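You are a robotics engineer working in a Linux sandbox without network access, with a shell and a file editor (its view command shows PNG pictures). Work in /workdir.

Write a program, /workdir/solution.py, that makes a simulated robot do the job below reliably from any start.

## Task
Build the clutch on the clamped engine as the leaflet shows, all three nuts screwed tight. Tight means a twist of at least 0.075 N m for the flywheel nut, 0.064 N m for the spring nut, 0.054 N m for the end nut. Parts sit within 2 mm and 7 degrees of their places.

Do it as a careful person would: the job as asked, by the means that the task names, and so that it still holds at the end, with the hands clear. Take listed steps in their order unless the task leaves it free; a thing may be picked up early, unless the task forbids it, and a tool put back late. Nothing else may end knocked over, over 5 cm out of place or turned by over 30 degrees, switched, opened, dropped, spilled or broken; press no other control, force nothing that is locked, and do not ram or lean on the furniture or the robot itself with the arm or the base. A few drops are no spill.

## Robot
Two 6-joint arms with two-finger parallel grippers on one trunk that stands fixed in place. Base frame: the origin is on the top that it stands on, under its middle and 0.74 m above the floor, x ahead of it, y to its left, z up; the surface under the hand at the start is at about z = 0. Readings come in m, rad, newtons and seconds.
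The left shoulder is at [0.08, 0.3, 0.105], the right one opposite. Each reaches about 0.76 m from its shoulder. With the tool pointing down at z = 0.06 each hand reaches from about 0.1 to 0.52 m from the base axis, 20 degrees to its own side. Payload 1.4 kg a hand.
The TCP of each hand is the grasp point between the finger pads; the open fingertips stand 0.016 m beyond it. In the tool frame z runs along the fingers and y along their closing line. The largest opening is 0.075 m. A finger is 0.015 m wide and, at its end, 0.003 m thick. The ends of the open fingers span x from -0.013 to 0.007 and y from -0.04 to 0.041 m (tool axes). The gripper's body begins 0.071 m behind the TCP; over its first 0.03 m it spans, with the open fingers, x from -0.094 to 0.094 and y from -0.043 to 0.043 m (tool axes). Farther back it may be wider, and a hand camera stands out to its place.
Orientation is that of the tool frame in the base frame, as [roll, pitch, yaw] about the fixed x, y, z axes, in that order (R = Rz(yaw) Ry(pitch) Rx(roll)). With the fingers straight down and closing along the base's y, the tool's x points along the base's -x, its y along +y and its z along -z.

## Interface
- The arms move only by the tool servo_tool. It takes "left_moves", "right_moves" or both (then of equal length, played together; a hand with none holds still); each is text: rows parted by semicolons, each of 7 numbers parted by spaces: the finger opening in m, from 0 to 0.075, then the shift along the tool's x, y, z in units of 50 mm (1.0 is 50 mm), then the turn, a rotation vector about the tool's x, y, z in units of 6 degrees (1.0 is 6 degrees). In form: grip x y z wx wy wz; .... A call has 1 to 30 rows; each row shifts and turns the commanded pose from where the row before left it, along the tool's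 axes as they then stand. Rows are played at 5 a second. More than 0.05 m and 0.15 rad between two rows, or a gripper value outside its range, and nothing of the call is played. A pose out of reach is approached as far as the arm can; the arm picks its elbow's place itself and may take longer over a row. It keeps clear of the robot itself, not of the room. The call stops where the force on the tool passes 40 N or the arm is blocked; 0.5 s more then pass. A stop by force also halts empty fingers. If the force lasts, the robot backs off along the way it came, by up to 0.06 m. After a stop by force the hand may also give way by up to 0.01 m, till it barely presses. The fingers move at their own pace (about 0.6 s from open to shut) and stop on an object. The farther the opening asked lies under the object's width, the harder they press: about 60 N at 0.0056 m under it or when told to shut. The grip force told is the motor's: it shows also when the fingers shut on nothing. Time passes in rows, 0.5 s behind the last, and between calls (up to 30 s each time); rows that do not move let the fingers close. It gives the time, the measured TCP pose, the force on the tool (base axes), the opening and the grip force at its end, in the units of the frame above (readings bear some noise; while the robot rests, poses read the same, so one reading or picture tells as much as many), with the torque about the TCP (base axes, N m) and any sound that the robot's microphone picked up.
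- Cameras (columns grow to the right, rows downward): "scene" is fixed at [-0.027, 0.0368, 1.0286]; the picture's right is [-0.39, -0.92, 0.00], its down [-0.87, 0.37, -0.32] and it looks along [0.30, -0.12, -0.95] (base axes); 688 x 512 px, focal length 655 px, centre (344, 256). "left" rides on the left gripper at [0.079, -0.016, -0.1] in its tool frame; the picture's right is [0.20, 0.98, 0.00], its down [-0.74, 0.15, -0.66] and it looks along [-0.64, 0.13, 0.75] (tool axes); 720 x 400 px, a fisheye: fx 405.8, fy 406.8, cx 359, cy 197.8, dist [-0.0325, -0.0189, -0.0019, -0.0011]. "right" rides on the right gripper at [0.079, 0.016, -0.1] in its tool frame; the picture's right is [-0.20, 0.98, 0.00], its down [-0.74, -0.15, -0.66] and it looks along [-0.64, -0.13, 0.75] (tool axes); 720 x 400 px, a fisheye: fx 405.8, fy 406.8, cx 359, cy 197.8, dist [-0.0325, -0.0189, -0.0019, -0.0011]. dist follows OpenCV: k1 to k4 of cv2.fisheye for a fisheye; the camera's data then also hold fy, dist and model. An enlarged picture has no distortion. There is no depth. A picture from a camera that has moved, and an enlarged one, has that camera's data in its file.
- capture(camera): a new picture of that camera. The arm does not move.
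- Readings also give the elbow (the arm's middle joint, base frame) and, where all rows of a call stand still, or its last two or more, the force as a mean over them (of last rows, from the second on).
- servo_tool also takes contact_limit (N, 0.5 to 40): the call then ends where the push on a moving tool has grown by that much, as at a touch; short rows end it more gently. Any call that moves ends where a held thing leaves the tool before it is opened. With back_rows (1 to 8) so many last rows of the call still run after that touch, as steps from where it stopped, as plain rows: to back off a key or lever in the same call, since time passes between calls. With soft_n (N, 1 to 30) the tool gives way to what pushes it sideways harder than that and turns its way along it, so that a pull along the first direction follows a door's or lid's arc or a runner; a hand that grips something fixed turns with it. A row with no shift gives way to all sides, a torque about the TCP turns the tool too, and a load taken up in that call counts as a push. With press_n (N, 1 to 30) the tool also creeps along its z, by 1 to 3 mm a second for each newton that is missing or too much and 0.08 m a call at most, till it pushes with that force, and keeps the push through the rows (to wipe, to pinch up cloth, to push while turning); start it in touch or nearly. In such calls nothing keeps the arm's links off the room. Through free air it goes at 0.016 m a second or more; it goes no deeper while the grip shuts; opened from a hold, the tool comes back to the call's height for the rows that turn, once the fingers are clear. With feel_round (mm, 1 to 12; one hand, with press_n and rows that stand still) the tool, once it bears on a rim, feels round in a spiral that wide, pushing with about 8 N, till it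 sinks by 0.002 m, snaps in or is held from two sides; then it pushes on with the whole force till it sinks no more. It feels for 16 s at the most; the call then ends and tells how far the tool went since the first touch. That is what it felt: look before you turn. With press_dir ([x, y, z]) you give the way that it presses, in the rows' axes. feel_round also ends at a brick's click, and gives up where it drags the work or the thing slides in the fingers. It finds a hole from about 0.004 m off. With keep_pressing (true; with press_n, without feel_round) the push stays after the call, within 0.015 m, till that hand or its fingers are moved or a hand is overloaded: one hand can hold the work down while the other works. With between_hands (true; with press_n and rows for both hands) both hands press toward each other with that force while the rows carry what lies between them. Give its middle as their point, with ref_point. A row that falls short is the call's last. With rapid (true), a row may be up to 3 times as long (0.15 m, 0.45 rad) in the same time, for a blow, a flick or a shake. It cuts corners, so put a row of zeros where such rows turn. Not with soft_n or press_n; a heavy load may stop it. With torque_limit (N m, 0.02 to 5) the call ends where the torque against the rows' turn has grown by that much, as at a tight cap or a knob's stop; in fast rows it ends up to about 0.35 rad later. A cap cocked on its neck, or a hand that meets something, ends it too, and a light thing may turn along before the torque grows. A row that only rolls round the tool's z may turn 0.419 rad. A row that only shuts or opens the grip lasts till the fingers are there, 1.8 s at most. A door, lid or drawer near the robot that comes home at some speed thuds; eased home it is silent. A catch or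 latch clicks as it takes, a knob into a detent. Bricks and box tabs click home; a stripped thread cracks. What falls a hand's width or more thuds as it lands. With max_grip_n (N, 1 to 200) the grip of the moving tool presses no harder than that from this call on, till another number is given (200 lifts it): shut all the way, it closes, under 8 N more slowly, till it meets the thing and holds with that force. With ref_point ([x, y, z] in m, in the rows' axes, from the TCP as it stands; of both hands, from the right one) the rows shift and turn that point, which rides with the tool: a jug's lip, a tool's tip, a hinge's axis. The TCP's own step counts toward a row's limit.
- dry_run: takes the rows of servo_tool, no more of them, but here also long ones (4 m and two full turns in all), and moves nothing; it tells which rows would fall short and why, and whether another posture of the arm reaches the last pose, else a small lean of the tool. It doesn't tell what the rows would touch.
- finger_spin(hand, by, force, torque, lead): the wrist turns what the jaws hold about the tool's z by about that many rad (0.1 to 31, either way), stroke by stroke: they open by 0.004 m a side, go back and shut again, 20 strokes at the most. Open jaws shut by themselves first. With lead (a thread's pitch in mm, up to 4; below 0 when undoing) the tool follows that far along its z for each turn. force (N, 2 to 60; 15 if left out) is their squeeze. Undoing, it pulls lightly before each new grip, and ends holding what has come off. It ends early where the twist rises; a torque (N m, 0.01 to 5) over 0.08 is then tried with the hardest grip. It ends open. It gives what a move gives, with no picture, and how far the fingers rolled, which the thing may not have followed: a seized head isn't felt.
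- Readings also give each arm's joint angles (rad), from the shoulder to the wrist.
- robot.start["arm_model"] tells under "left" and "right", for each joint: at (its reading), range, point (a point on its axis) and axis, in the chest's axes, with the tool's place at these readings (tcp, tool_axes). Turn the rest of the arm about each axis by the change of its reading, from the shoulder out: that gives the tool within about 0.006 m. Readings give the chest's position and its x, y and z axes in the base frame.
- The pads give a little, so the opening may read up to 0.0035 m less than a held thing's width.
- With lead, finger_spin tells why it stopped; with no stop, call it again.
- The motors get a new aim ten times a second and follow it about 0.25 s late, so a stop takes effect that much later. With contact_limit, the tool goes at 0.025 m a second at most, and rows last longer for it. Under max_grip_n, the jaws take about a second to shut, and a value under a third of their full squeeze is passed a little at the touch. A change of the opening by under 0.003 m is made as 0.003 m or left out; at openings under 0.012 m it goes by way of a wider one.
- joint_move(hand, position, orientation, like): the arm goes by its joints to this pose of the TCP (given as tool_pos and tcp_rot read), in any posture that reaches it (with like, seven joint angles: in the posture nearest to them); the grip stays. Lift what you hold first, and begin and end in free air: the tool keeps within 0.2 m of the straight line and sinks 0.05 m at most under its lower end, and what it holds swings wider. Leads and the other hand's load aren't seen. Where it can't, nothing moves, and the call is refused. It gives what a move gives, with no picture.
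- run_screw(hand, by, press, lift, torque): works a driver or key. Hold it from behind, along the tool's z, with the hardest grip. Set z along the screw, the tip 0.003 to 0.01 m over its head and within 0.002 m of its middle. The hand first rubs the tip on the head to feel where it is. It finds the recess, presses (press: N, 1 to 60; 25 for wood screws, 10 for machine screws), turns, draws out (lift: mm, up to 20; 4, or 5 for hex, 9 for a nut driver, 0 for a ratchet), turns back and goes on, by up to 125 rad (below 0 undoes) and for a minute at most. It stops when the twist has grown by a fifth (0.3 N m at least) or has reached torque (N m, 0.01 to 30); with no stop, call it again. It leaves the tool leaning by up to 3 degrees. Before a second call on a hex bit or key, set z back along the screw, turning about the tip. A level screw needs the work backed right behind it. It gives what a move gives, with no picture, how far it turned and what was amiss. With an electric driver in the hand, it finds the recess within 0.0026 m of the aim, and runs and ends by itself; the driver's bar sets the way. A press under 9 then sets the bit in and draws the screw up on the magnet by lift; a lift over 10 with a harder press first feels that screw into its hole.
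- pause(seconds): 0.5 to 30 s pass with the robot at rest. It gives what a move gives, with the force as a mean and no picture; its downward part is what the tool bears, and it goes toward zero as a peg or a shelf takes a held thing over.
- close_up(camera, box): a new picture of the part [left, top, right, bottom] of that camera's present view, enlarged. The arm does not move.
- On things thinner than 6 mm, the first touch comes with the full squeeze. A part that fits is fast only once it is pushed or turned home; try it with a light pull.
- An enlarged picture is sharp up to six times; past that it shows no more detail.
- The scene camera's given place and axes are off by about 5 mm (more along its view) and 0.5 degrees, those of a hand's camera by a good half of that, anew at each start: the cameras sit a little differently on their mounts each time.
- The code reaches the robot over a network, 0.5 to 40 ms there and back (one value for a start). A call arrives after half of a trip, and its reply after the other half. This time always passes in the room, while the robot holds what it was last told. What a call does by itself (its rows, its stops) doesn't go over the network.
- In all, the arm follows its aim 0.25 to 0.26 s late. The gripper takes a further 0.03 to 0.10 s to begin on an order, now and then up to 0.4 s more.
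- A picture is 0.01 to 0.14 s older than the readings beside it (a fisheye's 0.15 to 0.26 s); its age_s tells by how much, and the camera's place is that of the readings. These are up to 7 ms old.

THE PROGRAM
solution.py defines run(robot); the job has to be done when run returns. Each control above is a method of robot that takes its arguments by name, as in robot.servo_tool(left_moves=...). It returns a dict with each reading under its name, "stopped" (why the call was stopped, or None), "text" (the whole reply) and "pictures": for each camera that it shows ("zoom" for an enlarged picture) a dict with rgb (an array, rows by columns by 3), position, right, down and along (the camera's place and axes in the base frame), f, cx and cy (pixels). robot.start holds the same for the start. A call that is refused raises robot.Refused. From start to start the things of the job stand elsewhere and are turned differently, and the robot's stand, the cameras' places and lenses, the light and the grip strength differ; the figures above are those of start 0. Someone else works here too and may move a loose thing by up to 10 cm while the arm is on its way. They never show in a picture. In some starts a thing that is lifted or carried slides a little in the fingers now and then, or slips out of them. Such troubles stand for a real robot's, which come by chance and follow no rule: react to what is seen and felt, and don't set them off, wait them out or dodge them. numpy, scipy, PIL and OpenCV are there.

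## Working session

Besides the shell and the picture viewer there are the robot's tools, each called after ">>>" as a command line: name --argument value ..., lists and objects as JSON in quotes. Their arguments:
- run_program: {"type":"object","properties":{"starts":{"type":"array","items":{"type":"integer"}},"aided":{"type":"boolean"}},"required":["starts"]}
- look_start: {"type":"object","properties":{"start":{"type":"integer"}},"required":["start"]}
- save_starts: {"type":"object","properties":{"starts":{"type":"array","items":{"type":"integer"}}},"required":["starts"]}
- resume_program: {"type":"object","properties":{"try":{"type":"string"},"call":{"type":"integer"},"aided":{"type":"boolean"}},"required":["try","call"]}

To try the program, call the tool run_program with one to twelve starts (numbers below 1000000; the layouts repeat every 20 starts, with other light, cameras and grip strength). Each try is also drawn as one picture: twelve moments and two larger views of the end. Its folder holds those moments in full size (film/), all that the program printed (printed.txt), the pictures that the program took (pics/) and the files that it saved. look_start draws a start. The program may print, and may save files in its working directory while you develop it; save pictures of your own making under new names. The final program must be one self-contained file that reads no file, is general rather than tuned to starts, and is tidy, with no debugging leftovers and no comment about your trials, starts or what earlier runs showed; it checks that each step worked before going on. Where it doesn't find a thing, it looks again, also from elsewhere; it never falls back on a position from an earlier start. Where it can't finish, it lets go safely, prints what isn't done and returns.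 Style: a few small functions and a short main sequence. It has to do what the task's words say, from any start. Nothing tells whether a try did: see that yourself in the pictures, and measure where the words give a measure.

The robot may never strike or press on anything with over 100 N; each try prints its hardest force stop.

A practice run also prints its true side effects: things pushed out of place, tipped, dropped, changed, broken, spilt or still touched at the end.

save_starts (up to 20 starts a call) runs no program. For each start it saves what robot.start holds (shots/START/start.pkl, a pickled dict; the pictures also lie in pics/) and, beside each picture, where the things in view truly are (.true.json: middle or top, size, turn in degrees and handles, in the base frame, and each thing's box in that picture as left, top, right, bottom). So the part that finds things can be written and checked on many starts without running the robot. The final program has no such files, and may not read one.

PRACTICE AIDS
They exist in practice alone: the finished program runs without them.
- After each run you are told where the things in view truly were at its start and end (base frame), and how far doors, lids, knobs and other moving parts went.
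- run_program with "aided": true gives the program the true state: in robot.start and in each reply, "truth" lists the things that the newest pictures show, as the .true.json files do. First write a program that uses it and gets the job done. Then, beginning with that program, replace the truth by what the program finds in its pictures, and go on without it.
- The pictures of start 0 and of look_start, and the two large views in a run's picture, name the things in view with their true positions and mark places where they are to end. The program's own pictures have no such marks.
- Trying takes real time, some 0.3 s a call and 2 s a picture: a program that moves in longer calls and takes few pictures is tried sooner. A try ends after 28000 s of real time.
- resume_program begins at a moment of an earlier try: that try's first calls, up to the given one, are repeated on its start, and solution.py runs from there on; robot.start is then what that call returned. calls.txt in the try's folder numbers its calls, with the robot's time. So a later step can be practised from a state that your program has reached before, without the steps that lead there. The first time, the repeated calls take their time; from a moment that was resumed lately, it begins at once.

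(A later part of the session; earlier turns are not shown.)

```bash
cd /workdir; md5sum solution.py old/final_v1.py; ls runs | tail -12; wc -l solution.py; ls runs/051_* | head -40
```

```text
085205050c3c85eab7d2bc93f9c5b4b8  solution.py
085205050c3c85eab7d2bc93f9c5b4b8  old/final_v1.py
050_start288
050_start289
050_start291
050_start292
050_start293
051_start300
051_start321
051_start343
051_start364
051_start386
051_start410
051_start435
2038 solution.py
runs/051_start300:
calls.txt
film
film.png
pics
printed.txt
solution.py

runs/051_start321:
calls.txt
film
film.png
pics
printed.txt
solution.py

runs/051_start343:
calls.txt
film
film.png
pics
printed.txt
solution.py

runs/051_start364:
calls.txt
film
film.png
pics
printed.txt
solution.py

runs/051_start386:
calls.txt
film
film.png
pics
printed.txt
solution.py
```

View /workdir/runs/051_start343/film.png

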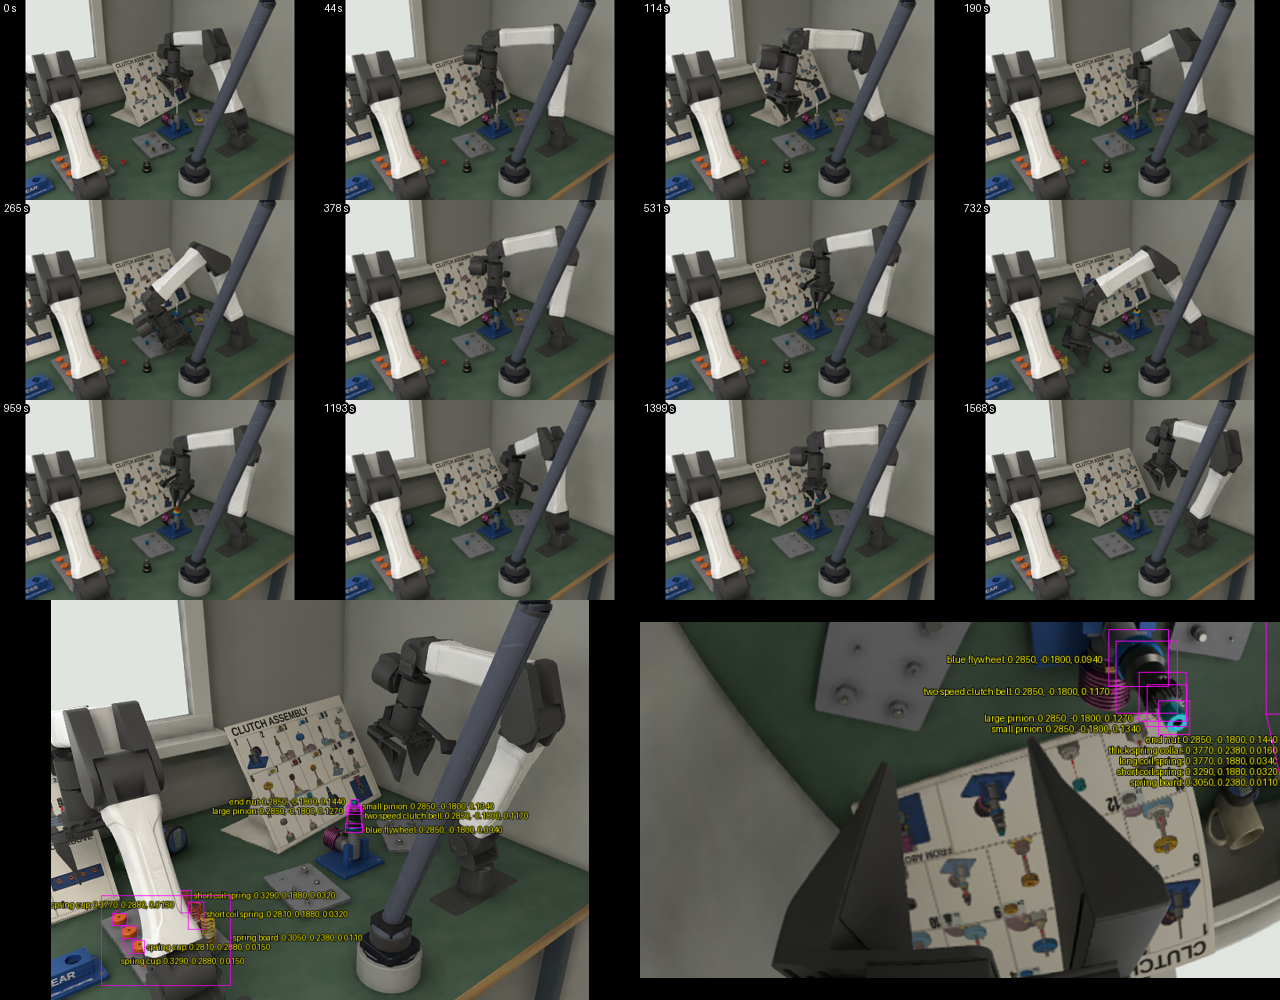

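```bash
cd /workdir; for s in 343 386 410 435; do echo == $s; cat runs/051_start$s/printed.txt | head -40; done
```

```text
== 343
Trying again: the two-speed clutch bell is not where it was.
The clutch is built and its three nuts are tight.
== 386
Trying again: the flywheel nut is not where it was.
The clutch is built and its three nuts are tight.
== 410
Trying again: the blue flywheel is not where it was.
The clutch is built and its three nuts are tight.
== 435
Trying again: the fingers do not get round the clutch spring.
The clutch is built and its three nuts are tight.
```

>>> run_program --starts '[447,472,493,514,536,557,579]'

```text
start 447: the program ran to its end; ended at 1694 s after 960 calls; force stops 0; side effects: none; picture: runs/052_start447/film.png
truly, at the start (base frame, m): brass collet middle [0.16, 0.067, 0.021], turned -61.0 degrees; blue flywheel middle [0.416, -0.092, 0.008], turned 131.0 degrees; pressure plate middle [0.164, 0.015, 0.019], turned 14.0 degrees; yellow clutch shoe middle [0.267, -0.272, 0.02], turned 27.0 degrees; clutch spring middle [0.428, 0.158, 0.005], turned 138.0 degrees; two-speed clutch bell middle [0.152, -0.109, 0.021], turned -124.0 degrees; large pinion middle [0.366, -0.285, 0.021], turned 127.0 degrees; small pinion middle [0.264, 0.023, 0.021], turned 164.0 degrees; flywheel nut middle [0.159, -0.25, 0.007], turned -132.0 degrees; spring nut middle [0.316, -0.279, 0.021], turned -98.0 degrees; end nut middle [0.21, 0.071, 0.022], turned -86.0 degrees; long coil spring middle [0.377, 0.288, 0.034], turned -20.0 degrees; short coil spring middle [0.329, 0.288, 0.032], turned 120.0 degrees; thick spring collar middle [0.377, 0.338, 0.016], turned -90.0 degrees; thin spring collar middle [0.329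, 0.338, 0.013], turned -90.0 degrees; spring cup middle [0.377, 0.388, 0.015], turned -90.0 degrees
truly, at the end (base frame, m): blue flywheel middle [0.285, -0.08, 0.094], turned 154.0 degrees; clutch spring middle [0.286, -0.08, 0.107], turned 146.0 degrees; two-speed clutch bell middle [0.285, -0.08, 0.117], turned -135.0 degrees; large pinion middle [0.285, -0.08, 0.127], turned 165.0 degrees; small pinion middle [0.285, -0.08, 0.134], turned 165.0 degrees; end nut middle [0.285, -0.08, 0.144], turned -101.0 degrees; long coil spring middle [0.377, 0.288, 0.034], turned -20.0 degrees; short coil spring middle [0.329, 0.288, 0.032], turned 120.0 degrees; thick spring collar middle [0.377, 0.338, 0.016], turned -90.0 degrees; thin spring collar middle [0.329, 0.338, 0.013], turned -90.0 degrees; spring cup middle [0.377, 0.388, 0.015], turned -90.0 degrees; short coil spring middle [0.281, 0.288, 0.032], turned 50.0 degrees; spring board middle [0.305, 0.338, 0.011], turned -90.0 degrees; spring cup middle [0.329, 0.388, 0.015], turned -90.0 degrees; thin spring collar middle [0.281, 0.338, 0.013], turned -90.0 degrees; spring cup middle [0.281, 0.388, 0.015], turned -90.0 degrees
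The clutch is built and its three nuts are tight.

start 472: the program ran to its end; ended at 1471 s after 790 calls; force stops 0; side effects: none; picture: runs/052_start472/film.png
truly, at the start (base frame, m): brass collet middle [0.24, -0.019, 0.021], turned -65.0 degrees; blue flywheel middle [0.188, -0.299, 0.008], turned -20.0 degrees; pressure plate middle [0.24, -0.071, 0.019], turned 10.0 degrees; yellow clutch shoe middle [0.271, -0.333, 0.02], turned 62.0 degrees; clutch spring middle [0.258, 0.042, 0.005], turned -159.0 degrees; two-speed clutch bell middle [0.304, 0.078, 0.021], turned -85.0 degrees; large pinion middle [0.361, -0.288, 0.021], turned 162.0 degrees; small pinion middle [0.34, -0.07, 0.021], turned 160.0 degrees; flywheel nut middle [0.255, -0.174, 0.015], turned -165.0 degrees; spring nut middle [0.316, -0.31, 0.021], turned -63.0 degrees; end nut middle [0.29, -0.018, 0.022], turned -90.0 degrees; spring cup middle [0.377, 0.288, 0.015], turned -90.0 degrees; thick spring collar middle [0.377, 0.238, 0.016], turned -90.0 degrees; spring cup middle [0.329, 0.288, 0.015], turned -90.0 degrees; thin spring collar middle [0.329, 0.238, 0.013], turned -90.0 degrees; long coil spring middle [0.377, 0.188, 0.034], turned -20.0 degrees
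truly, at the end (base frame, m): blue flywheel middle [0.285, -0.18, 0.094], turned 44.0 degrees; clutch spring middle [0.285, -0.18, 0.107], turned 169.0 degrees; two-speed clutch bell middle [0.285, -0.18, 0.117], turned -107.0 degrees; large pinion middle [0.285, -0.179, 0.127], turned -167.0 degrees; small pinion middle [0.285, -0.18, 0.134], turned 133.0 degrees; end nut middle [0.285, -0.18, 0.144], turned -106.0 degrees; spring cup middle [0.377, 0.288, 0.015], turned -90.0 degrees; thick spring collar middle [0.377, 0.238, 0.016], turned -90.0 degrees; spring cup middle [0.329, 0.288, 0.015], turned -90.0 degrees; thin spring collar middle [0.329, 0.238, 0.013], turned -90.0 degrees; long coil spring middle [0.377, 0.188, 0.034], turned -20.0 degrees; spring cup middle [0.281, 0.288, 0.015], turned -90.0 degrees; short coil spring middle [0.329, 0.188, 0.032], turned 120.0 degrees; spring board middle [0.305, 0.238, 0.011], turned -90.0 degrees; thin spring collar middle [0.281, 0.238, 0.013], turned -90.0 degrees; short coil spring middle [0.281, 0.188, 0.032], turned 50.0 degrees
The clutch is built and its three nuts are tight.

start 493: the program ran to its end; ended at 1599 s after 866 calls; force stops 0; side effects: none; picture: runs/052_start493/film.png
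truly, at the start (base frame, m): brass collet middle [0.303, 0.084, 0.021], turned -90.0 degrees; blue flywheel middle [0.408, -0.404, 0.008], turned 88.0 degrees; pressure plate middle [0.281, 0.037, 0.019], turned -15.0 degrees; yellow clutch shoe middle [0.203, -0.276, 0.02], turned 25.0 degrees; clutch spring middle [0.099, -0.022, 0.005], turned 138.0 degrees; two-speed clutch bell middle [0.374, -0.076, 0.029], turned -2.0 degrees; large pinion middle [0.302, -0.294, 0.021], turned 124.0 degrees; small pinion middle [0.372, -0.005, 0.021], turned 135.0 degrees; flywheel nut middle [0.343, -0.206, 0.007], turned -92.0 degrees; spring nut middle [0.253, -0.285, 0.021], turned -101.0 degrees; end nut middle [0.348, 0.064, 0.022], turned -115.0 degrees; thin spring collar middle [0.379, 0.288, 0.013], turned -90.0 degrees; thick spring collar middle [0.427, 0.288, 0.016], turned -90.0 degrees; short coil spring middle [0.379, 0.238, 0.032], turned 120.0 degrees; long coil spring middle [0.427, 0.238, 0.034], turned -20.0 degrees; spring cup middle [0.379, 0.338, 0.015], turned -90.0 degrees
truly, at the end (base frame, m): brass collet middle [0.335, -0.13, 0.088], turned -116.0 degrees; blue flywheel middle [0.335, -0.13, 0.094], turned 136.0 degrees; two-speed clutch bell middle [0.335, -0.13, 0.117], turned -58.0 degrees; large pinion middle [0.335, -0.13, 0.127], turned -178.0 degrees; small pinion middle [0.335, -0.13, 0.134], turned 122.0 degrees; end nut middle [0.335, -0.13, 0.144], turned -142.0 degrees; thick spring collar middle [0.427, 0.288, 0.016], turned -90.0 degrees; thin spring collar middle [0.379, 0.288, 0.013], turned -90.0 degrees; short coil spring middle [0.379, 0.238, 0.032], turned 120.0 degrees; long coil spring middle [0.427, 0.238, 0.034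], turned -20.0 degrees; spring cup middle [0.379, 0.338, 0.015], turned -90.0 degrees; spring cup middle [0.427, 0.338, 0.015], turned -90.0 degrees; spring board middle [0.355, 0.288, 0.011], turned -90.0 degrees; thin spring collar middle [0.331, 0.288, 0.013], turned -90.0 degrees; short coil spring middle [0.331, 0.238, 0.032], turned 50.0 degrees; spring cup middle [0.331, 0.338, 0.015], turned -90.0 degrees
The clutch is built and its three nuts are tight.

start 514: the program ran to its end; ended at 1566 s after 837 calls; force stops 0; side effects: none; picture: runs/052_start514/film.png
truly, at the start (base frame, m): brass collet middle [0.191, 0.066, 0.021], turned -61.0 degrees; blue flywheel middle [0.213, -0.197, 0.008], turned 75.0 degrees; pressure plate middle [0.195, 0.014, 0.019], turned 14.0 degrees; yellow clutch shoe middle [0.329, -0.306, 0.02], turned 34.0 degrees; clutch spring middle [0.254, 0.172, 0.005], turned 159.0 degrees; two-speed clutch bell middle [0.371, 0.072, 0.021], turned -99.0 degrees; large pinion middle [0.429, -0.308, 0.021], turned 134.0 degrees; small pinion middle [0.295, 0.021, 0.021], turned 164.0 degrees; flywheel nut middle [0.329, -0.05, 0.007], turned 85.0 degrees; spring nut middle [0.379, -0.307, 0.021], turned -91.0 degrees; end nut middle [0.241, 0.07, 0.022], turned -86.0 degrees; short coil spring middle [0.379, 0.238, 0.032], turned 120.0 degrees; thin spring collar middle [0.379, 0.288, 0.013], turned -90.0 degrees; long coil spring middle [0.427, 0.238, 0.034], turned -20.0 degrees; thick spring collar middle [0.427, 0.288, 0.016], turned -90.0 degrees; spring cup middle [0.379, 0.338, 0.015], turned -90.0 degrees
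truly, at the end (base frame, m): blue flywheel middle [0.335, -0.13, 0.094], turned 91.0 degrees; clutch spring middle [0.335, -0.13, 0.107], turned 130.0 degrees; two-speed clutch bell middle [0.335, -0.13, 0.117], turned -119.0 degrees; large pinion middle [0.335, -0.13, 0.127], turned -179.0 degrees; small pinion middle [0.335, -0.13, 0.134], turned 121.0 degrees; end nut middle [0.335, -0.13, 0.144], turned -115.0 degrees; short coil spring middle [0.379, 0.238, 0.032], turned 120.0 degrees; long coil spring middle [0.427, 0.238, 0.034], turned -20.0 degrees; thin spring collar middle [0.379, 0.288, 0.013], turned -90.0 degrees; thick spring collar middle [0.427, 0.288, 0.016], turned -90.0 degrees; spring cup middle [0.379, 0.338, 0.015], turned -90.0 degrees; spring cup middle [0.427, 0.338, 0.015], turned -90.0 degrees; spring board middle [0.355, 0.288, 0.011], turned -90.0 degrees; short coil spring middle [0.331, 0.238, 0.032], turned 50.0 degrees; thin spring collar middle [0.331, 0.288, 0.013], turned -90.0 degrees; spring cup middle [0.331, 0.338, 0.015], turned -90.0 degrees
The clutch is built and its three nuts are tight.

start 536: the program ran to its end; ended at 1663 s after 886 calls; force stops 0; side effects: none; picture: runs/052_start536/film.png
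truly, at the start (base frame, m): brass collet middle [0.34, 0.068, 0.021], turned -68.0 degrees; blue flywheel middle [0.371, -0.108, 0.013], turned -140.0 degrees; pressure plate middle [0.337, 0.016, 0.019], turned 7.0 degrees; yellow clutch shoe middle [0.32, -0.354, 0.02], turned 41.0 degrees; clutch spring middle [0.22, -0.146, 0.005], turned 107.0 degrees; two-speed clutch bell middle [0.128, -0.01, 0.021], turned -104.0 degrees; large pinion middle [0.419, -0.344, 0.021], turned 141.0 degrees; small pinion middle [0.437, 0.01, 0.021], turned 157.0 degrees; flywheel nut middle [0.208, -0.229, 0.007], turned -81.0 degrees; spring nut middle [0.369, -0.349, 0.021], turned -84.0 degrees; end nut middle [0.39, 0.065, 0.022], turned -93.0 degrees; spring cup middle [0.379, 0.288, 0.015], turned -90.0 degrees; spring cup middle [0.427, 0.288, 0.015], turned -90.0 degrees; thin spring collar middle [0.379, 0.238, 0.013], turned -90.0 degrees; thick spring collar middle [0.427, 0.238, 0.016], turned -90.0 degrees; spring cup middle [0.331, 0.288, 0.015], turned -90.0 degrees
truly, at the end (base frame, m): brass collet middle [0.335, -0.18, 0.088], turned -98.0 degrees; blue flywheel middle [0.336, -0.18, 0.094], turned -160.0 degrees; pressure plate middle [0.335, -0.18, 0.095], turned 20.0 degrees; two-speed clutch bell middle [0.335, -0.18, 0.117], turned -172.0 degrees; large pinion middle [0.335, -0.18, 0.127], turned -170.0 degrees; small pinion middle [0.335, -0.18, 0.134], turned 129.0 degrees; end nut middle [0.335, -0.18, 0.144], turned -115.0 degrees; spring cup middle [0.379, 0.288, 0.015], turned -90.0 degrees; spring cup middle [0.427, 0.288, 0.015], turned -90.0 degrees; thin spring collar middle [0.379, 0.238, 0.013], turned -90.0 degrees; thick spring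 collar middle [0.427, 0.238, 0.016], turned -90.0 degrees; spring cup middle [0.331, 0.288, 0.015], turned -90.0 degrees; spring board middle [0.355, 0.238, 0.011], turned -90.0 degrees; thin spring collar middle [0.331, 0.238, 0.013], turned -90.0 degrees; short coil spring middle [0.379, 0.188, 0.032], turned 120.0 degrees; long coil spring middle [0.427, 0.188, 0.034], turned -20.0 degrees
Trying again: the flywheel nut is not where it was.
The clutch is built and its three nuts are tight.

start 557: the program ran to its end; ended at 1539 s after 821 calls; force stops 0; side effects: none; picture: runs/052_start557/film.png
truly, at the start (base frame, m): brass collet middle [0.212, 0.035, 0.021], turned -50.0 degrees; blue flywheel middle [0.393, -0.203, 0.008], turned -125.0 degrees; pressure plate middle [0.226, -0.015, 0.019], turned 25.0 degrees; yellow clutch shoe middle [0.157, -0.31, 0.02], turned 55.0 degrees; clutch spring middle [0.397, 0.032, 0.005], turned -121.0 degrees; two-speed clutch bell middle [0.305, 0.148, 0.021], turned 40.0 degrees; large pinion middle [0.251, -0.276, 0.021], turned 155.0 degrees; small pinion middle [0.322, 0.01, 0.021], turned 175.0 degrees; flywheel nut middle [0.274, -0.345, 0.016], turned 27.0 degrees; spring nut middle [0.204, -0.293, 0.021], turned -70.0 degrees; end nut middle [0.26, 0.048, 0.022], turned -75.0 degrees; thick spring collar middle [0.377, 0.288, 0.016], turned -90.0 degrees; long coil spring middle [0.377, 0.238, 0.034], turned -20.0 degrees; spring cup middle [0.377, 0.338, 0.015], turned -90.0 degrees; short coil spring middle [0.329, 0.238, 0.032], turned 120.0 degrees; thin spring collar middle [0.329, 0.288, 0.013], turned -90.0 degrees
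truly, at the end (base frame, m): blue flywheel middle [0.284, -0.13, 0.094], turned -114.0 degrees; clutch spring middle [0.285, -0.131, 0.107], turned -129.0 degrees; two-speed clutch bell middle [0.285, -0.13, 0.117], turned 7.0 degrees; large pinion middle [0.285, -0.13, 0.127], turned -173.0 degrees; small pinion middle [0.285, -0.13, 0.134], turned -173.0 degrees; end nut middle [0.285, -0.13, 0.144], turned -95.0 degrees; thick spring collar middle [0.377, 0.288, 0.016], turned -90.0 degrees; long coil spring middle [0.377, 0.238, 0.034], turned -20.0 degrees; spring cup middle [0.377, 0.338, 0.015], turned -90.0 degrees; short coil spring middle [0.329, 0.238, 0.032], turned 120.0 degrees; thin spring collar middle [0.329, 0.288, 0.013], turned -90.0 degrees; spring cup middle [0.329, 0.338, 0.015], turned -90.0 degrees; spring board middle [0.305, 0.288, 0.011], turned -90.0 degrees; short coil spring middle [0.281, 0.238, 0.032], turned 50.0 degrees; thin spring collar middle [0.281, 0.288, 0.013], turned -90.0 degrees; spring cup middle [0.281, 0.338, 0.015], turned -90.0 degrees
The clutch is built and its three nuts are tight.

start 579: the program ran to its end; ended at 1747 s after 974 calls; force stops 0; side effects: none; picture: runs/052_start579/film.png
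truly, at the start (base frame, m): brass collet middle [0.198, 0.059, 0.021], turned -35.0 degrees; blue flywheel middle [0.174, -0.272, 0.008], turned 61.0 degrees; pressure plate middle [0.225, 0.014, 0.019], turned 40.0 degrees; yellow clutch shoe middle [0.28, -0.224, 0.02], turned 4.0 degrees; clutch spring middle [0.419, 0.107, 0.005], turned -8.0 degrees; two-speed clutch bell middle [0.323, 0.135, 0.025], turned -99.0 degrees; large pinion middle [0.366, -0.275, 0.021], turned 104.0 degrees; small pinion middle [0.311, 0.065, 0.021], turned -170.0 degrees; flywheel nut middle [0.168, -0.065, 0.007], turned -16.0 degrees; spring nut middle [0.323, -0.25, 0.021], turned -121.0 degrees; end nut middle [0.242, 0.084, 0.022], turned -60.0 degrees; long coil spring middle [0.377, 0.288, 0.034], turned -20.0 degrees; short coil spring middle [0.329, 0.288, 0.032], turned 120.0 degrees; thick spring collar middle [0.377, 0.338, 0.016], turned -90.0 degrees; thin spring collar middle [0.329, 0.338, 0.013], turned -90.0 degrees; spring cup middle [0.377, 0.388, 0.015], turned -90.0 degrees
truly, at the end (base frame, m): blue flywheel middle [0.285, -0.08, 0.094], turned 113.0 degrees; clutch spring middle [0.285, -0.08, 0.107], turned -8.0 degrees; two-speed clutch bell middle [0.285, -0.08, 0.117], turned -89.0 degrees; large pinion middle [0.285, -0.08, 0.127], turned 155.0 degrees; small pinion middle [0.285, -0.08, 0.134], turned 155.0 degrees; end nut middle [0.285, -0.08, 0.144], turned -86.0 degrees; long coil spring middle [0.377, 0.288, 0.034], turned -20.0 degrees; short coil spring middle [0.329, 0.288, 0.032], turned 120.0 degrees; thick spring collar middle [0.377, 0.338, 0.016], turned -90.0 degrees; thin spring collar middle [0.329, 0.338, 0.013], turned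 -90.0 degrees; spring cup middle [0.377, 0.388, 0.015], turned -90.0 degrees; short coil spring middle [0.281, 0.288, 0.032], turned 50.0 degrees; spring board middle [0.305, 0.338, 0.011], turned -90.0 degrees; spring cup middle [0.329, 0.388, 0.015], turned -90.0 degrees; thin spring collar middle [0.281, 0.338, 0.013], turned -90.0 degrees; spring cup middle [0.281, 0.388, 0.015], turned -90.0 degrees
Trying again: the flywheel nut is not where it was.
The clutch is built and its three nuts are tight.
```

View /workdir/runs/052_start579/film.png

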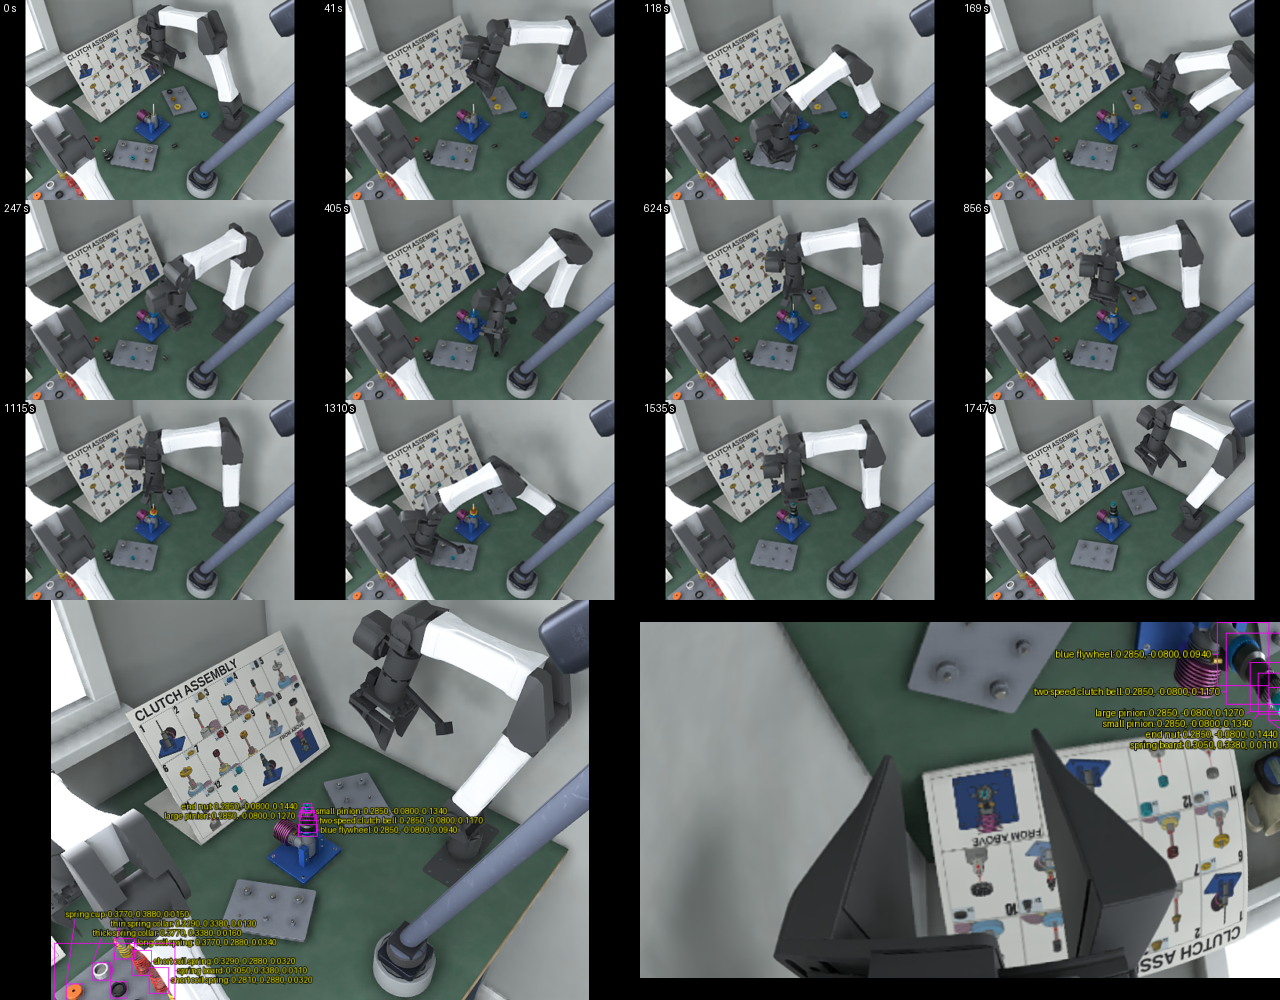

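```bash
cd /workdir; sed -n 1,520p solution.py
```

```text
"""Build the clutch on the clamped engine with the right arm and its camera.

The engine is the measuring standard: pictures of it correct the arm's readings. Each part is found by its
edges and colour, picked up (stood up first if it lies), lined up over the shaft, lowered to its place and
checked there in a picture. The nuts are turned by the fingers until the twist is well over what is asked.
"""
import re
from collections import namedtuple
from functools import cached_property, lru_cache
from itertools import combinations

import cv2
import numpy as np
from scipy.spatial.transform import Rotation

MM = 1e-3
DEG = np.pi / 180
EX, EY, EZ = np.eye(3)


# ---------------------------------------------------------------- rigid motions

def turn(vector):
    return cv2.Rodrigues(np.asarray(vector, float))[0]


def turn_vector(R):
    return Rotation.from_matrix(R).as_rotvec()


def pose(position=(0, 0, 0), R=None):
    T = np.eye(4)
    T[:3, 3] = position
    if R is not None:
        T[:3, :3] = R
    return T


def inverse(T):
    return np.linalg.inv(T)


def apply(T, points):
    return np.asarray(points, float) @ T[:3, :3].T + T[:3, 3]


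def twist(v):
    """The small motion with shift v[:3] and rotation vector v[3:]."""
    return pose(v[:3], turn(v[3:]))


def untwist(T):
    return np.r_[T[:3, 3], turn_vector(T[:3, :3])]


def cross(a, b):
    return a[..., [1, 2, 0]] * b[..., [2, 0, 1]] - a[..., [2, 0, 1]] * b[..., [1, 2, 0]]


def unit(v):
    v = np.asarray(v, float)
    return v / np.maximum(np.linalg.norm(v, axis=-1, keepdims=True), 1e-12)


def orthonormal(M):
    U, _, V = np.linalg.svd(np.asarray(M, float))
    return U @ V


def turn_onto(a, b):
    """The shortest rotation that takes direction a to direction b."""
    axis = np.cross(a, b)
    return turn(unit(axis) * np.arctan2(np.linalg.norm(axis), np.dot(a, b)))


def wrap(angle, period=2 * np.pi):
    return (angle + period / 2) % period - period / 2


def heading(T):
    return np.arctan2(T[1, 0], T[0, 0])


def angle_between(a, b):
    return np.arctan2(np.linalg.norm(np.cross(a, b)), np.dot(a, b))


def upright(position, yaw=0.0):
    return pose(position, turn(EZ * yaw))


def turn_level(T, point):
    """The motion about an upright axis that moves the point sideways as T does."""
    R = turn(EZ * heading(T))
    return pose((apply(T, point) - R @ point) * [1, 1, 0], R)


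# ---------------------------------------------------------------- pictures and edge fitting

class View:
    """A picture with its lens; `pose` places the camera in the room."""

    def __init__(self, picture):
        self.rgb = picture['rgb']
        axes = np.array([picture['right'], picture['down'], picture['along']], float)
        self.pose = pose(picture['position'], orthonormal(axes.T))
        self.focal = np.array([picture['f'], picture.get('fy', picture['f'])])
        self.centre = np.array([picture['cx'], picture['cy']])
        self.dist = picture['dist'] if picture.get('model') == 'fisheye' else None
        self.size = np.array(self.rgb.shape[1::-1])
        self.covers, self.ground = [], None

    def _bend(self, angle):
        return 1 + np.polyval(np.r_[self.dist[::-1], 0], angle ** 2)

    def pixels(self, X):
        """Pixels of points given in the camera's frame."""
        if self.dist is None:
            return X[..., :2] / np.maximum(X[..., 2:], 1e-3) * self.focal + self.centre
        angle = np.minimum(np.arctan2(np.linalg.norm(X[..., :2], axis=-1, keepdims=True), X[..., 2:]), 1.4)
        return unit(X[..., :2]) * angle * self._bend(angle) * self.focal + self.centre

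    def project(self, points):
        return self.pixels(apply(inverse(self.pose), points))

    def rays(self, pixels):
        m = (np.asarray(pixels, float) - self.centre) / self.focal
        if self.dist is None:
            local = unit(np.concatenate([m, np.ones_like(m[..., :1])], -1))
        else:
            bent = angle = np.linalg.norm(m, axis=-1, keepdims=True)
            for _ in range(6):
                angle = bent / self._bend(angle)
            local = np.concatenate([unit(m) * np.sin(angle), np.cos(angle)], -1)
        return local @ self.pose[:3, :3].T

    def at_height(self, pixels, z):
        rays = self.rays(pixels)
        return self.pose[:3, 3] + rays * (z - self.pose[2, 3]) / np.minimum(rays[..., 2:], -1e-3)

    def shows(self, pixels, margin=2):
        return np.all((pixels >= margin) & (pixels < self.size - 1 - margin), -1)

    def sees(self, points, covers=()):
        """Which points are in the picture and not behind a cover; covers are (shape, pose) pairs."""
        seen = self.shows(self.project(points))
        for cover, T in [*self.covers, *covers]:
            seen[seen] = ~cover.hides(apply(inverse(T), points[seen]), apply(inverse(T), self.pose[:3, 3]))
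        return seen

    def scale(self, point):
        """Pixels to the metre at a point."""
        return self.focal[0] / np.linalg.norm(point - self.pose[:3, 3])

    @lru_cache(maxsize=6)
    def tones(self):
        """Log colours, in which an edge is as strong in shadow as in light."""
        return np.log(cv2.GaussianBlur(self.rgb.astype(np.float32), (0, 0), 0.8) + 25)

    @cached_property
    def colours(self):
        """At a quarter of the size: log ratios of red and of blue to green, and lightness against the median."""
        small = cv2.resize(self.rgb, None, fx=0.25, fy=0.25, interpolation=cv2.INTER_AREA)
        red, green, blue = np.moveaxis(np.log(small.astype(np.float32) + 25), -1, 0)
        light = (red + green + blue) / 3
        return np.dstack([red - green, blue - green, light - np.median(light)])

    def read(self, small, points):
        """The values of a quarter-size picture where the points are seen."""
        return sample(small, (self.project(points) - 1.5) / 4)

    def directions(self, corner, size, stride, tint):
        """For each of twelve directions, how clearly a shrunk piece of the picture shows an edge facing it."""
        move = np.float32(np.c_[np.eye(2), -corner])
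        piece = cv2.warpAffine(self.tones(), move, tuple(size * stride), flags=cv2.INTER_NEAREST,
                               borderValue=[np.nan] * 3)
        small = cv2.resize(piece, tuple(size), interpolation=cv2.INTER_AREA)
        small = cv2.transform(cv2.GaussianBlur(small, (5, 5), 0.7), tint.T)
        gx, gy = (np.nan_to_num(cv2.Sobel(small, cv2.CV_32F, *d) / 4) for d in ((1, 0), (0, 1)))
        xx, xy, yy = (gx * gx).sum(2), (gx * gy).sum(2), (gy * gy).sum(2)
        a = (np.arange(12, dtype=np.float32) * np.pi / 12)[:, None, None]
        across = xx * np.cos(a) ** 2 + xy * np.sin(2 * a) + yy * np.sin(a) ** 2
        return np.maximum(across - 3 * (xx + yy - across), 0) / (xx + yy + 0.012)


def sample(image, pixels):
    flat = np.asarray(pixels, np.float32).reshape(-1, 2)
    grid = np.resize(flat, (len(flat) // 256 + 1, 256, 2))
    values = cv2.remap(image, grid, None, cv2.INTER_LINEAR, borderMode=cv2.BORDER_REPLICATE)
    return values.reshape((-1,) + image.shape[2:])[:len(flat)].reshape(np.shape(pixels)[:-1] + image.shape[2:])


class Shape:
    """The edges and the solid body of a rigid thing, built from sizes in millimetres."""

    def __init__(self, spacing=1.0):
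        self.spacing = spacing
        self.lines, self.walls, self.wires, self.solids = [], [], [], []
        self.tint, self.roughness = np.eye(3), 0.06

    def _count(self, length):
        return max(3, int(length / self.spacing))

    def line(self, a, b, frame=np.eye(4)):
        a, b = np.array(a, float), np.array(b, float)
        n = self._count(np.linalg.norm(b - a))
        points = a + (np.arange(n)[:, None] + 0.5) / n * (b - a)
        self.lines.append((apply(frame, points * MM), np.tile(frame[:3, :3] @ unit(b - a), (n, 1))))

    def rim(self, radius, z, frame=np.eye(4)):
        n = max(12, self._count(2 * np.pi * radius))
        a = (np.arange(n) + 0.5) * 2 * np.pi / n
        points = np.c_[radius * np.cos(a), radius * np.sin(a), np.full(n, z)]
        tangents = np.c_[-np.sin(a), np.cos(a), np.zeros(n)]
        self.lines.append((apply(frame, points * MM), tangents @ frame[:3, :3].T))

    def polygon(self, corners, z, frame=np.eye(4), trim=0.0):
        for a, b in zip(corners, np.roll(corners, -1, 0)):
            cut = unit(np.subtract(b, a)) * trim
            self.line([*(a + cut), z], [*(b - cut), z], frame)

    def wall(self, r0, z0, r1, z1, frame=np.eye(4)):
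        """The outline of a cylinder or cone, which depends on the eye."""
        n = self._count(abs(z1 - z0))
        s = (np.arange(n) + 0.5) / n
        self.walls.append((frame, (r0 + s * (r1 - r0)) * MM, (z0 + s * (z1 - z0)) * MM, (r1 - r0) / (z1 - z0)))

    def hoop(self, radius, z, wire):
        """A ring of round wire; of a shape with hoops, only the outline against the background counts."""
        self.rim(radius, z)
        self.wires.append((*self.lines.pop(), wire * MM))

    def round_solid(self, r0, z0, r1, z1, bore=0.0, frame=np.eye(4)):
        def inside(points):
            x, y, z = np.moveaxis(apply(inverse(frame), points), -1, 0) / MM
            r = np.hypot(x, y)
            return (z > z0 + 0.1) & (z < z1 - 0.1) & (r < r0 + (r1 - r0) * (z - z0) / (z1 - z0) - 0.1) & (r >= bore)
        self.solids.append(inside)

    def box_solid(self, low, high):
        low, high = (np.array(low) + 0.1) * MM, (np.array(high) - 0.1) * MM
        self.solids.append(lambda points: np.all((points > low) & (points < high), -1))

    def drum(self, r0, z0, r1, z1, bore=0.0, frame=np.eye(4), rims=(True, True)):
        for shown, radius, z in zip(rims, (r0, r1), (z0, z1)):
            if shown:
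                self.rim(radius, z, frame)
        self.wall(r0, z0, r1, z1, frame)
        self.round_solid(r0, z0, r1, z1, bore, frame)

    def middle(self):
        return self.edges(EX)[0].mean(0)

    def edges(self, eye):
        """Edge points and their directions for an eye, all in the thing's own frame."""
        found = list(self.lines)
        for frame, r, z, slope in self.walls:
            e = apply(inverse(frame), eye)
            spread = np.arccos(np.clip((r[0] + slope * (e[2] - z[0])) / max(np.hypot(*e[:2]), 1e-6), -1, 1))
            for a in np.arctan2(e[1], e[0]) + np.array([-spread, spread]):
                along = frame[:3, :3] @ unit([slope * np.cos(a), slope * np.sin(a), 1])
                found.append((apply(frame, np.c_[r * np.cos(a), r * np.sin(a), z]), np.tile(along, (len(r), 1))))
        for points, tangents, wire in self.wires:
            found += [(points + side * wire * unit(np.cross(tangents, eye - points)), tangents) for side in (-1, 1)]
        return np.concatenate([f[0] for f in found]), np.concatenate([f[1] for f in found])

    def hides(self, points, eye):
        steps = np.r_[0.4, 0.8, np.arange(1.5, 20, 1.2), np.arange(20, 110, 3.0)] * MM
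        steps = np.r_[steps, -steps] if self.wires else steps
        along = points[:, None] + unit(eye - points)[:, None] * steps[:, None]
        hidden = np.zeros(len(points), bool)
        for inside in self.solids:
            hidden |= inside(along).any(1)
        return hidden


def visible_edges(view, shape, T, covers=(), most=1000):
    """The edges of a shape at pose T that the view shows, and their share of those that face it."""
    eye = apply(inverse(T), view.pose[:3, 3])
    points, tangents = shape.edges(eye)
    keep = np.linspace(0, len(points) - 1, min(most, len(points))).astype(int)
    facing = keep[~shape.hides(points[keep], eye)]
    keep = facing[view.sees(apply(T, points[facing]), covers)]
    return points[keep], tangents[keep], len(keep) / max(len(facing), 1)


def edge_normals(view, T, points, tangents):
    pixels = view.project(apply(T, points))
    along = unit(view.project(apply(T, points + tangents * 1e-5)) - pixels)
    return pixels, along[:, ::-1] * [1, -1]


def edge_peaks(view, pixels, normals, reach, tint=np.eye(3), most=3):
    """Offsets along the normals, and strengths, of the strongest colour steps within reach."""
    offsets = np.arange(-reach - 2, reach + 3)
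    line = pixels[:, None] + normals[:, None] * offsets[:, None]
    aside = (normals[:, ::-1] * [-1, 1])[:, None]
    profile = sum(sample(view.tones(), line + aside * s) for s in (-2, -1, 0, 1, 2)) @ tint / 5
    step = np.linalg.norm(profile[:, 2:] - profile[:, :-2], axis=-1)
    before, here, after = step[:, :-2], step[:, 1:-1], step[:, 2:]
    peak = np.where((here > before) & (here >= after), here, 0)
    exact = offsets[2:-2] + (before - after) / np.minimum(2 * (before - 2 * here + after), -1e-6)
    best = np.argsort(-peak, 1)[:, :most]
    strength = np.take_along_axis(peak, best, 1)
    return np.where(strength > 0, np.take_along_axis(exact, best, 1), 0), np.clip((strength - 0.04) / 0.25, 0, 1)


def best_shifts(view, shape, guesses, reach, covers=(), grain=None):
    """For each guess: a score, and the picture shift up to `reach` metres that lays its edges best on the picture's."""
    scale = view.scale(guesses[0][:3, 3])
    stride = max(1, round((grain or max(reach / 14, 0.2 * MM)) * scale))
    edges = [visible_edges(view, shape, T, covers, most=130) for T in guesses]
    seen = np.concatenate([view.project(apply(T, points)) for T, (points, _, _) in zip(guesses, edges)])
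    r, found = min(int(reach * scale / stride) + 1, 40), [(0.0, np.zeros(2))] * len(guesses)
    if len(seen):
        corner = seen.min(0).astype(int) - (r + 4) * stride
        maps = view.directions(corner, (seen.max(0) - corner).astype(int) // stride + r + 6, stride, shape.tint)
    for i, (T, (points, tangents, share)) in enumerate(zip(guesses, edges)):
        if len(points) >= 12:
            pixels, normals = edge_normals(view, T, points, tangents)
            kinds = np.round(np.arctan2(normals[:, 1], normals[:, 0]) / np.pi * len(maps)).astype(int) % len(maps)
            cells = np.round((pixels - corner + 0.5) / stride - 0.5).astype(int) - r
            score = sum(maps[k, y:y + 2 * r + 1, x:x + 2 * r + 1] for k, (x, y) in zip(kinds, cells)) / len(points)
            shift = np.array(np.unravel_index(score.argmax(), score.shape))[::-1] - r
            found[i] = score.max() * min(1, share / 0.7), shift * stride
    return found


def best_fit(fits):
    """The best of some pairs of pose and quality."""
    return max(fits, key=lambda fit: fit[1])


def fit_pose(view, shape, guess, doubt, search=0.0, covers=(), pivot=np.eye(4)):
    """Refine the pose of a shape on its edges in a picture, after a search as far as `search` round the guess.

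    `doubt` holds the standard errors of the guess, as shifts and turns of the pivot frame.
    Returns the pose and the share of the visible edges that the picture confirms.
    """
    def placed(s):
        return guess @ pivot @ twist(s * doubt) @ inverse(pivot)

    def slopes(points):
        pixels = view.project(apply(placed(state), points))
        moved = [view.project(apply(placed(state + 1e-3 * d), points)) for d in np.eye(6)]
        return np.stack([(there - pixels) / 1e-3 for there in moved], -1)

    state = np.zeros(6)
    if search:
        J = slopes(shape.middle()[None])[0]
        state = J.T @ np.linalg.solve(J @ J.T + np.eye(2), best_shifts(view, shape, [guess], search, covers)[0][1])
    scale = view.scale(guess[:3, 3])
    fine = max(0.7, shape.roughness * MM * scale)
    first = min(max(0.7 * MM, search / 8) * scale + 3, 14)
    for width in (max(int(w), round(4 * fine)) for w in (first, first / 1.5, first / 2.5, 0)):
        points, tangents, share = visible_edges(view, shape, placed(state), covers, most=600)
        if len(points) < 12:
            return guess, 0.0
        pixels, normals = edge_normals(view, placed(state), points, tangents)
        offsets, strength = edge_peaks(view, pixels, normals, width, shape.tint)
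        J = np.einsum('ni,nij->nj', normals, slopes(points))
        change = np.zeros(6)
        for sigma in np.geomspace(width / 1.7, max(fine, width / 5), 8):
            weight = strength * np.exp(-0.5 * ((offsets - (J @ change)[:, None]) / sigma) ** 2)
            weight /= (weight.sum(1, keepdims=True) + 0.15) * (2 * sigma) ** 2
            change = np.linalg.solve((J.T * weight.sum(1)) @ J + np.eye(6), J.T @ (weight * offsets).sum(1) - state)
        state = state + change
    close = np.abs(offsets - (J @ change)[:, None]) < 1.85 * fine
    return placed(state), np.minimum((strength * close).max(1) * 3, 1).mean() * min(1, share / 0.3)


# ---------------------------------------------------------------- the arm's geometry

JOINTS = [0, 1, 3, 4, 5, 6]
DOWN = np.diag([-1.0, 1.0, -1.0])
FINGERTIP = 16 * MM
FINGER_BACK = ([-70, -46, -40, -34, 9, 16], [-94, -94, -65, -55, -13, -6])
FINGER_THICKNESS = ([-70, -55, -13, 16], [23, 23, 7, 3])


class Chain:
    """The six joints of one arm."""

    def __init__(self, model, chest):
        self.rest = np.array(model['at'])[JOINTS]
        self.limits = np.array(model['range'])[JOINTS]
        self.points = np.array(model['point'])[JOINTS] + chest
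        self.axes = unit(np.array(model['axis'])[JOINTS])
        self.tool = pose(np.add(model['tcp'], chest), orthonormal(np.array(model['tool_axes']).T))
        self.cross = np.array([np.cross(np.eye(3), axis) for axis in self.axes])

    def links(self, q):
        """How each link has moved from the rest posture."""
        angle = (np.asarray(q) - self.rest)[..., None, None]
        R = np.eye(3) + np.sin(angle) * self.cross + (1 - np.cos(angle)) * (self.cross @ self.cross)
        T = np.zeros(R.shape[:-2] + (4, 4))
        T[..., :3, :3] = R
        T[..., :3, 3] = self.points - (R @ self.points[..., None])[..., 0]
        T[..., 3, 3] = 1
        for i in range(1, 6):
            T[..., i, :, :] = T[..., i - 1, :, :] @ T[..., i, :, :]
        return T

    def forward(self, q):
        return self.links(q)[..., 5, :, :] @ self.tool

    def joints(self, q):
        """Places and directions of the joint axes, and the tool's pose."""
        L = self.links(q)
        places = (L[..., :3, :3] @ self.points[..., None])[..., 0] + L[..., :3, 3]
        return places, (L[..., :3, :3] @ self.axes[..., None])[..., 0], L[..., 5, :, :] @ self.tool

    def solve(self, T, seed=None):
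        """Joint angles for a tool pose, which may lie outside the limits; None if out of reach."""
        if seed is None:
            out = T[:3, 3] - 0.15 * T[:3, 2] - self.points[0]
            base, side = np.arctan2(out[1], out[0]), self.axes[0, 2]
            roll = side * wrap(base - np.arctan2(-T[1, 0] - T[0, 1], T[1, 1] - T[0, 0]))
            seed = np.r_[side * base, self.rest[1:5], np.clip(roll, -2.5, 2.5)]
        q = np.array(seed, float)
        for _ in range(30):
            places, axes, at = self.joints(q)
            error = np.r_[T[:3, 3] - at[:3, 3], 0.2 * cv2.Rodrigues(T[:3, :3] @ at[:3, :3].T)[0][:, 0]]
            if np.linalg.norm(error) < 1e-5:
                return q
            J = np.r_[cross(axes, at[:3, 3] - places).T, 0.2 * axes.T]
            step = np.linalg.solve(J.T @ J + 1e-5 * np.eye(6), J.T @ error)
            q += step * min(1, 0.5 / np.abs(step).max())
        return None

    def slack(self, q):
        """How far a posture is from the nearest joint limit or from a stretched elbow."""
        if q is None:
            return -1.0
        return min((q - self.limits[:, 0]).min(), (self.limits[:, 1] - q).min(), q[2] - 0.35)

    def loads(self, q):
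        """Gravity's torque on each joint, from rough link masses."""
        places, axes, T = self.joints(q)
        centres = [(places[1] + places[2]) / 2, (places[2] + places[3]) / 2, places[4], apply(T, [-0.044, 0, -0.1])]
        torque = np.zeros(6)
        for centre, mass, link in zip(centres, (1.5, 1.0, 0.7, 1.0), (1, 2, 3, 5)):
            torque[:link + 1] += (cross(centre - places, -9.81 * mass * EZ) * axes).sum(1)[:link + 1]
        return torque

    def balls(self, q, hand):
        """Centres and radii of balls that cover the arm and the given balls of its hand."""
        places, axes, T = self.joints(np.atleast_2d(q))
        elbow, wrist = places[:, 2], places[:, 3]
        motor = places[:, 4] - 0.025 * axes[:, 4] * self.axes[0, 2]
        arm = [elbow, elbow + 0.035 * unit(elbow - wrist), (elbow + wrist) / 2, wrist, motor]
        centres = np.einsum('nij,kj->nki', T[:, :3, :3], hand[:, :3]) + T[:, None, :3, 3]
        return np.concatenate([np.stack(arm, 1), centres], 1), np.r_[0.06, 0.055, 0.04, 0.04, 0.045, hand[:, 3]]


@lru_cache(maxsize=32)
def hand_balls(opening):
    """Rows of x, y, z and radius, in the tool's frame, that cover the fingers, gripper and camera."""
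    balls = [(86, 17, -109, 19), (50, 10, -114, 10), (15, 5, -119, 10), (-44, 0, -105, 32), (-44, 0, -140, 32),
             (-44, 0, -175, 32), (-83, 0, -100, 18)]
    balls += [(x, y, -74, 14) for x in (-82, -56, -30, -4) for y in (-32, -11, 11, 32)]
    for z in (14.5, 11, 7, 2, -4, -11, -19, -28, -38, -50, -62):
        back, radius = np.interp(z, *FINGER_BACK), np.interp(z, *FINGER_THICKNESS) / 2
        for x in np.linspace(back + radius, 7 - radius, int((7 - back) / (2 * radius + 1.5)) + 1):
            balls += [(x, side * (opening / MM / 2 + radius), z, radius) for side in (-1, 1)]
    return np.array(balls) * MM


def block(T, low, high):
    """An obstacle: the box from low to high, in millimetres, in frame T."""
    low, high = np.array(low) * MM, np.array(high) * MM
    return 'block', inverse(T @ pose((low + high) / 2)), (high - low) / 2


def column(T, radius, z0, z1):
    """An obstacle: a cylinder about the z axis of frame T, in millimetres."""
    return 'column', inverse(T @ pose(EZ * (z0 + z1) / 2 * MM)), np.array([radius, (z1 - z0) / 2]) * MM


def clearance(obstacles, centres, radii):
    """The smallest gap between the balls (last axis but one of centres) and the obstacles."""
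    gap = np.full(centres.shape[:-1], np.inf)
    for kind, into, half in obstacles:
        local = np.abs(apply(into, centres))
        if kind == 'column':
            local = np.stack([np.hypot(local[..., 0], local[..., 1]), local[..., 2]], -1)
        beyond = local - half
        gap = np.minimum(gap, np.linalg.norm(np.maximum(beyond, 0), axis=-1) + np.minimum(beyond.max(-1), 0))
    return (gap - radii).min(-1)


def leaning_hand(position, yaw, lean=0.0):
    """A hand pose with the camera looking along yaw and the fingers leaning that way from straight down."""
    return pose(position, turn(EZ * yaw) @ turn(-EY * lean) @ DOWN)


# ---------------------------------------------------------------- the things of the job (sizes in millimetres)

NOSE, TIP, PIN_CIRCLE = 83.3, 144.9, 10.45
CYLINDER = pose(EZ * 37.3 * MM, turn(EY * np.pi / 2))


def rectangle(x0, x1, y0, y1):
    return np.array([[x0, y0], [x1, y0], [x1, y1], [x0, y1]], float)


@lru_cache
def engine_shape(covered=NOSE):
    """The engine about its shaft, with the cylinder toward x; parts hide the shaft up to `covered`."""
    s = Shape(2.0)
    s.polygon(rectangle(-39.6, 61.5, -57.6, 57.6), 8, trim=6)
    s.box_solid([-40, -58, 0], [62, 58, 8])
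    for side in (-1, 1):
        for x in (-29.5, 52.5):
            s.rim(3.56, 8, pose([x * MM, side * 48 * MM, 0]))
        post = rectangle(-15.8, -2.2, side * 15.1, side * 29.5)
        s.polygon(post, 58, trim=1)
        for x, y in post:
            s.line([x, y, 11], [x, y, 57])
        s.box_solid([*post.min(0), 8], [*post.max(0), 58])
```

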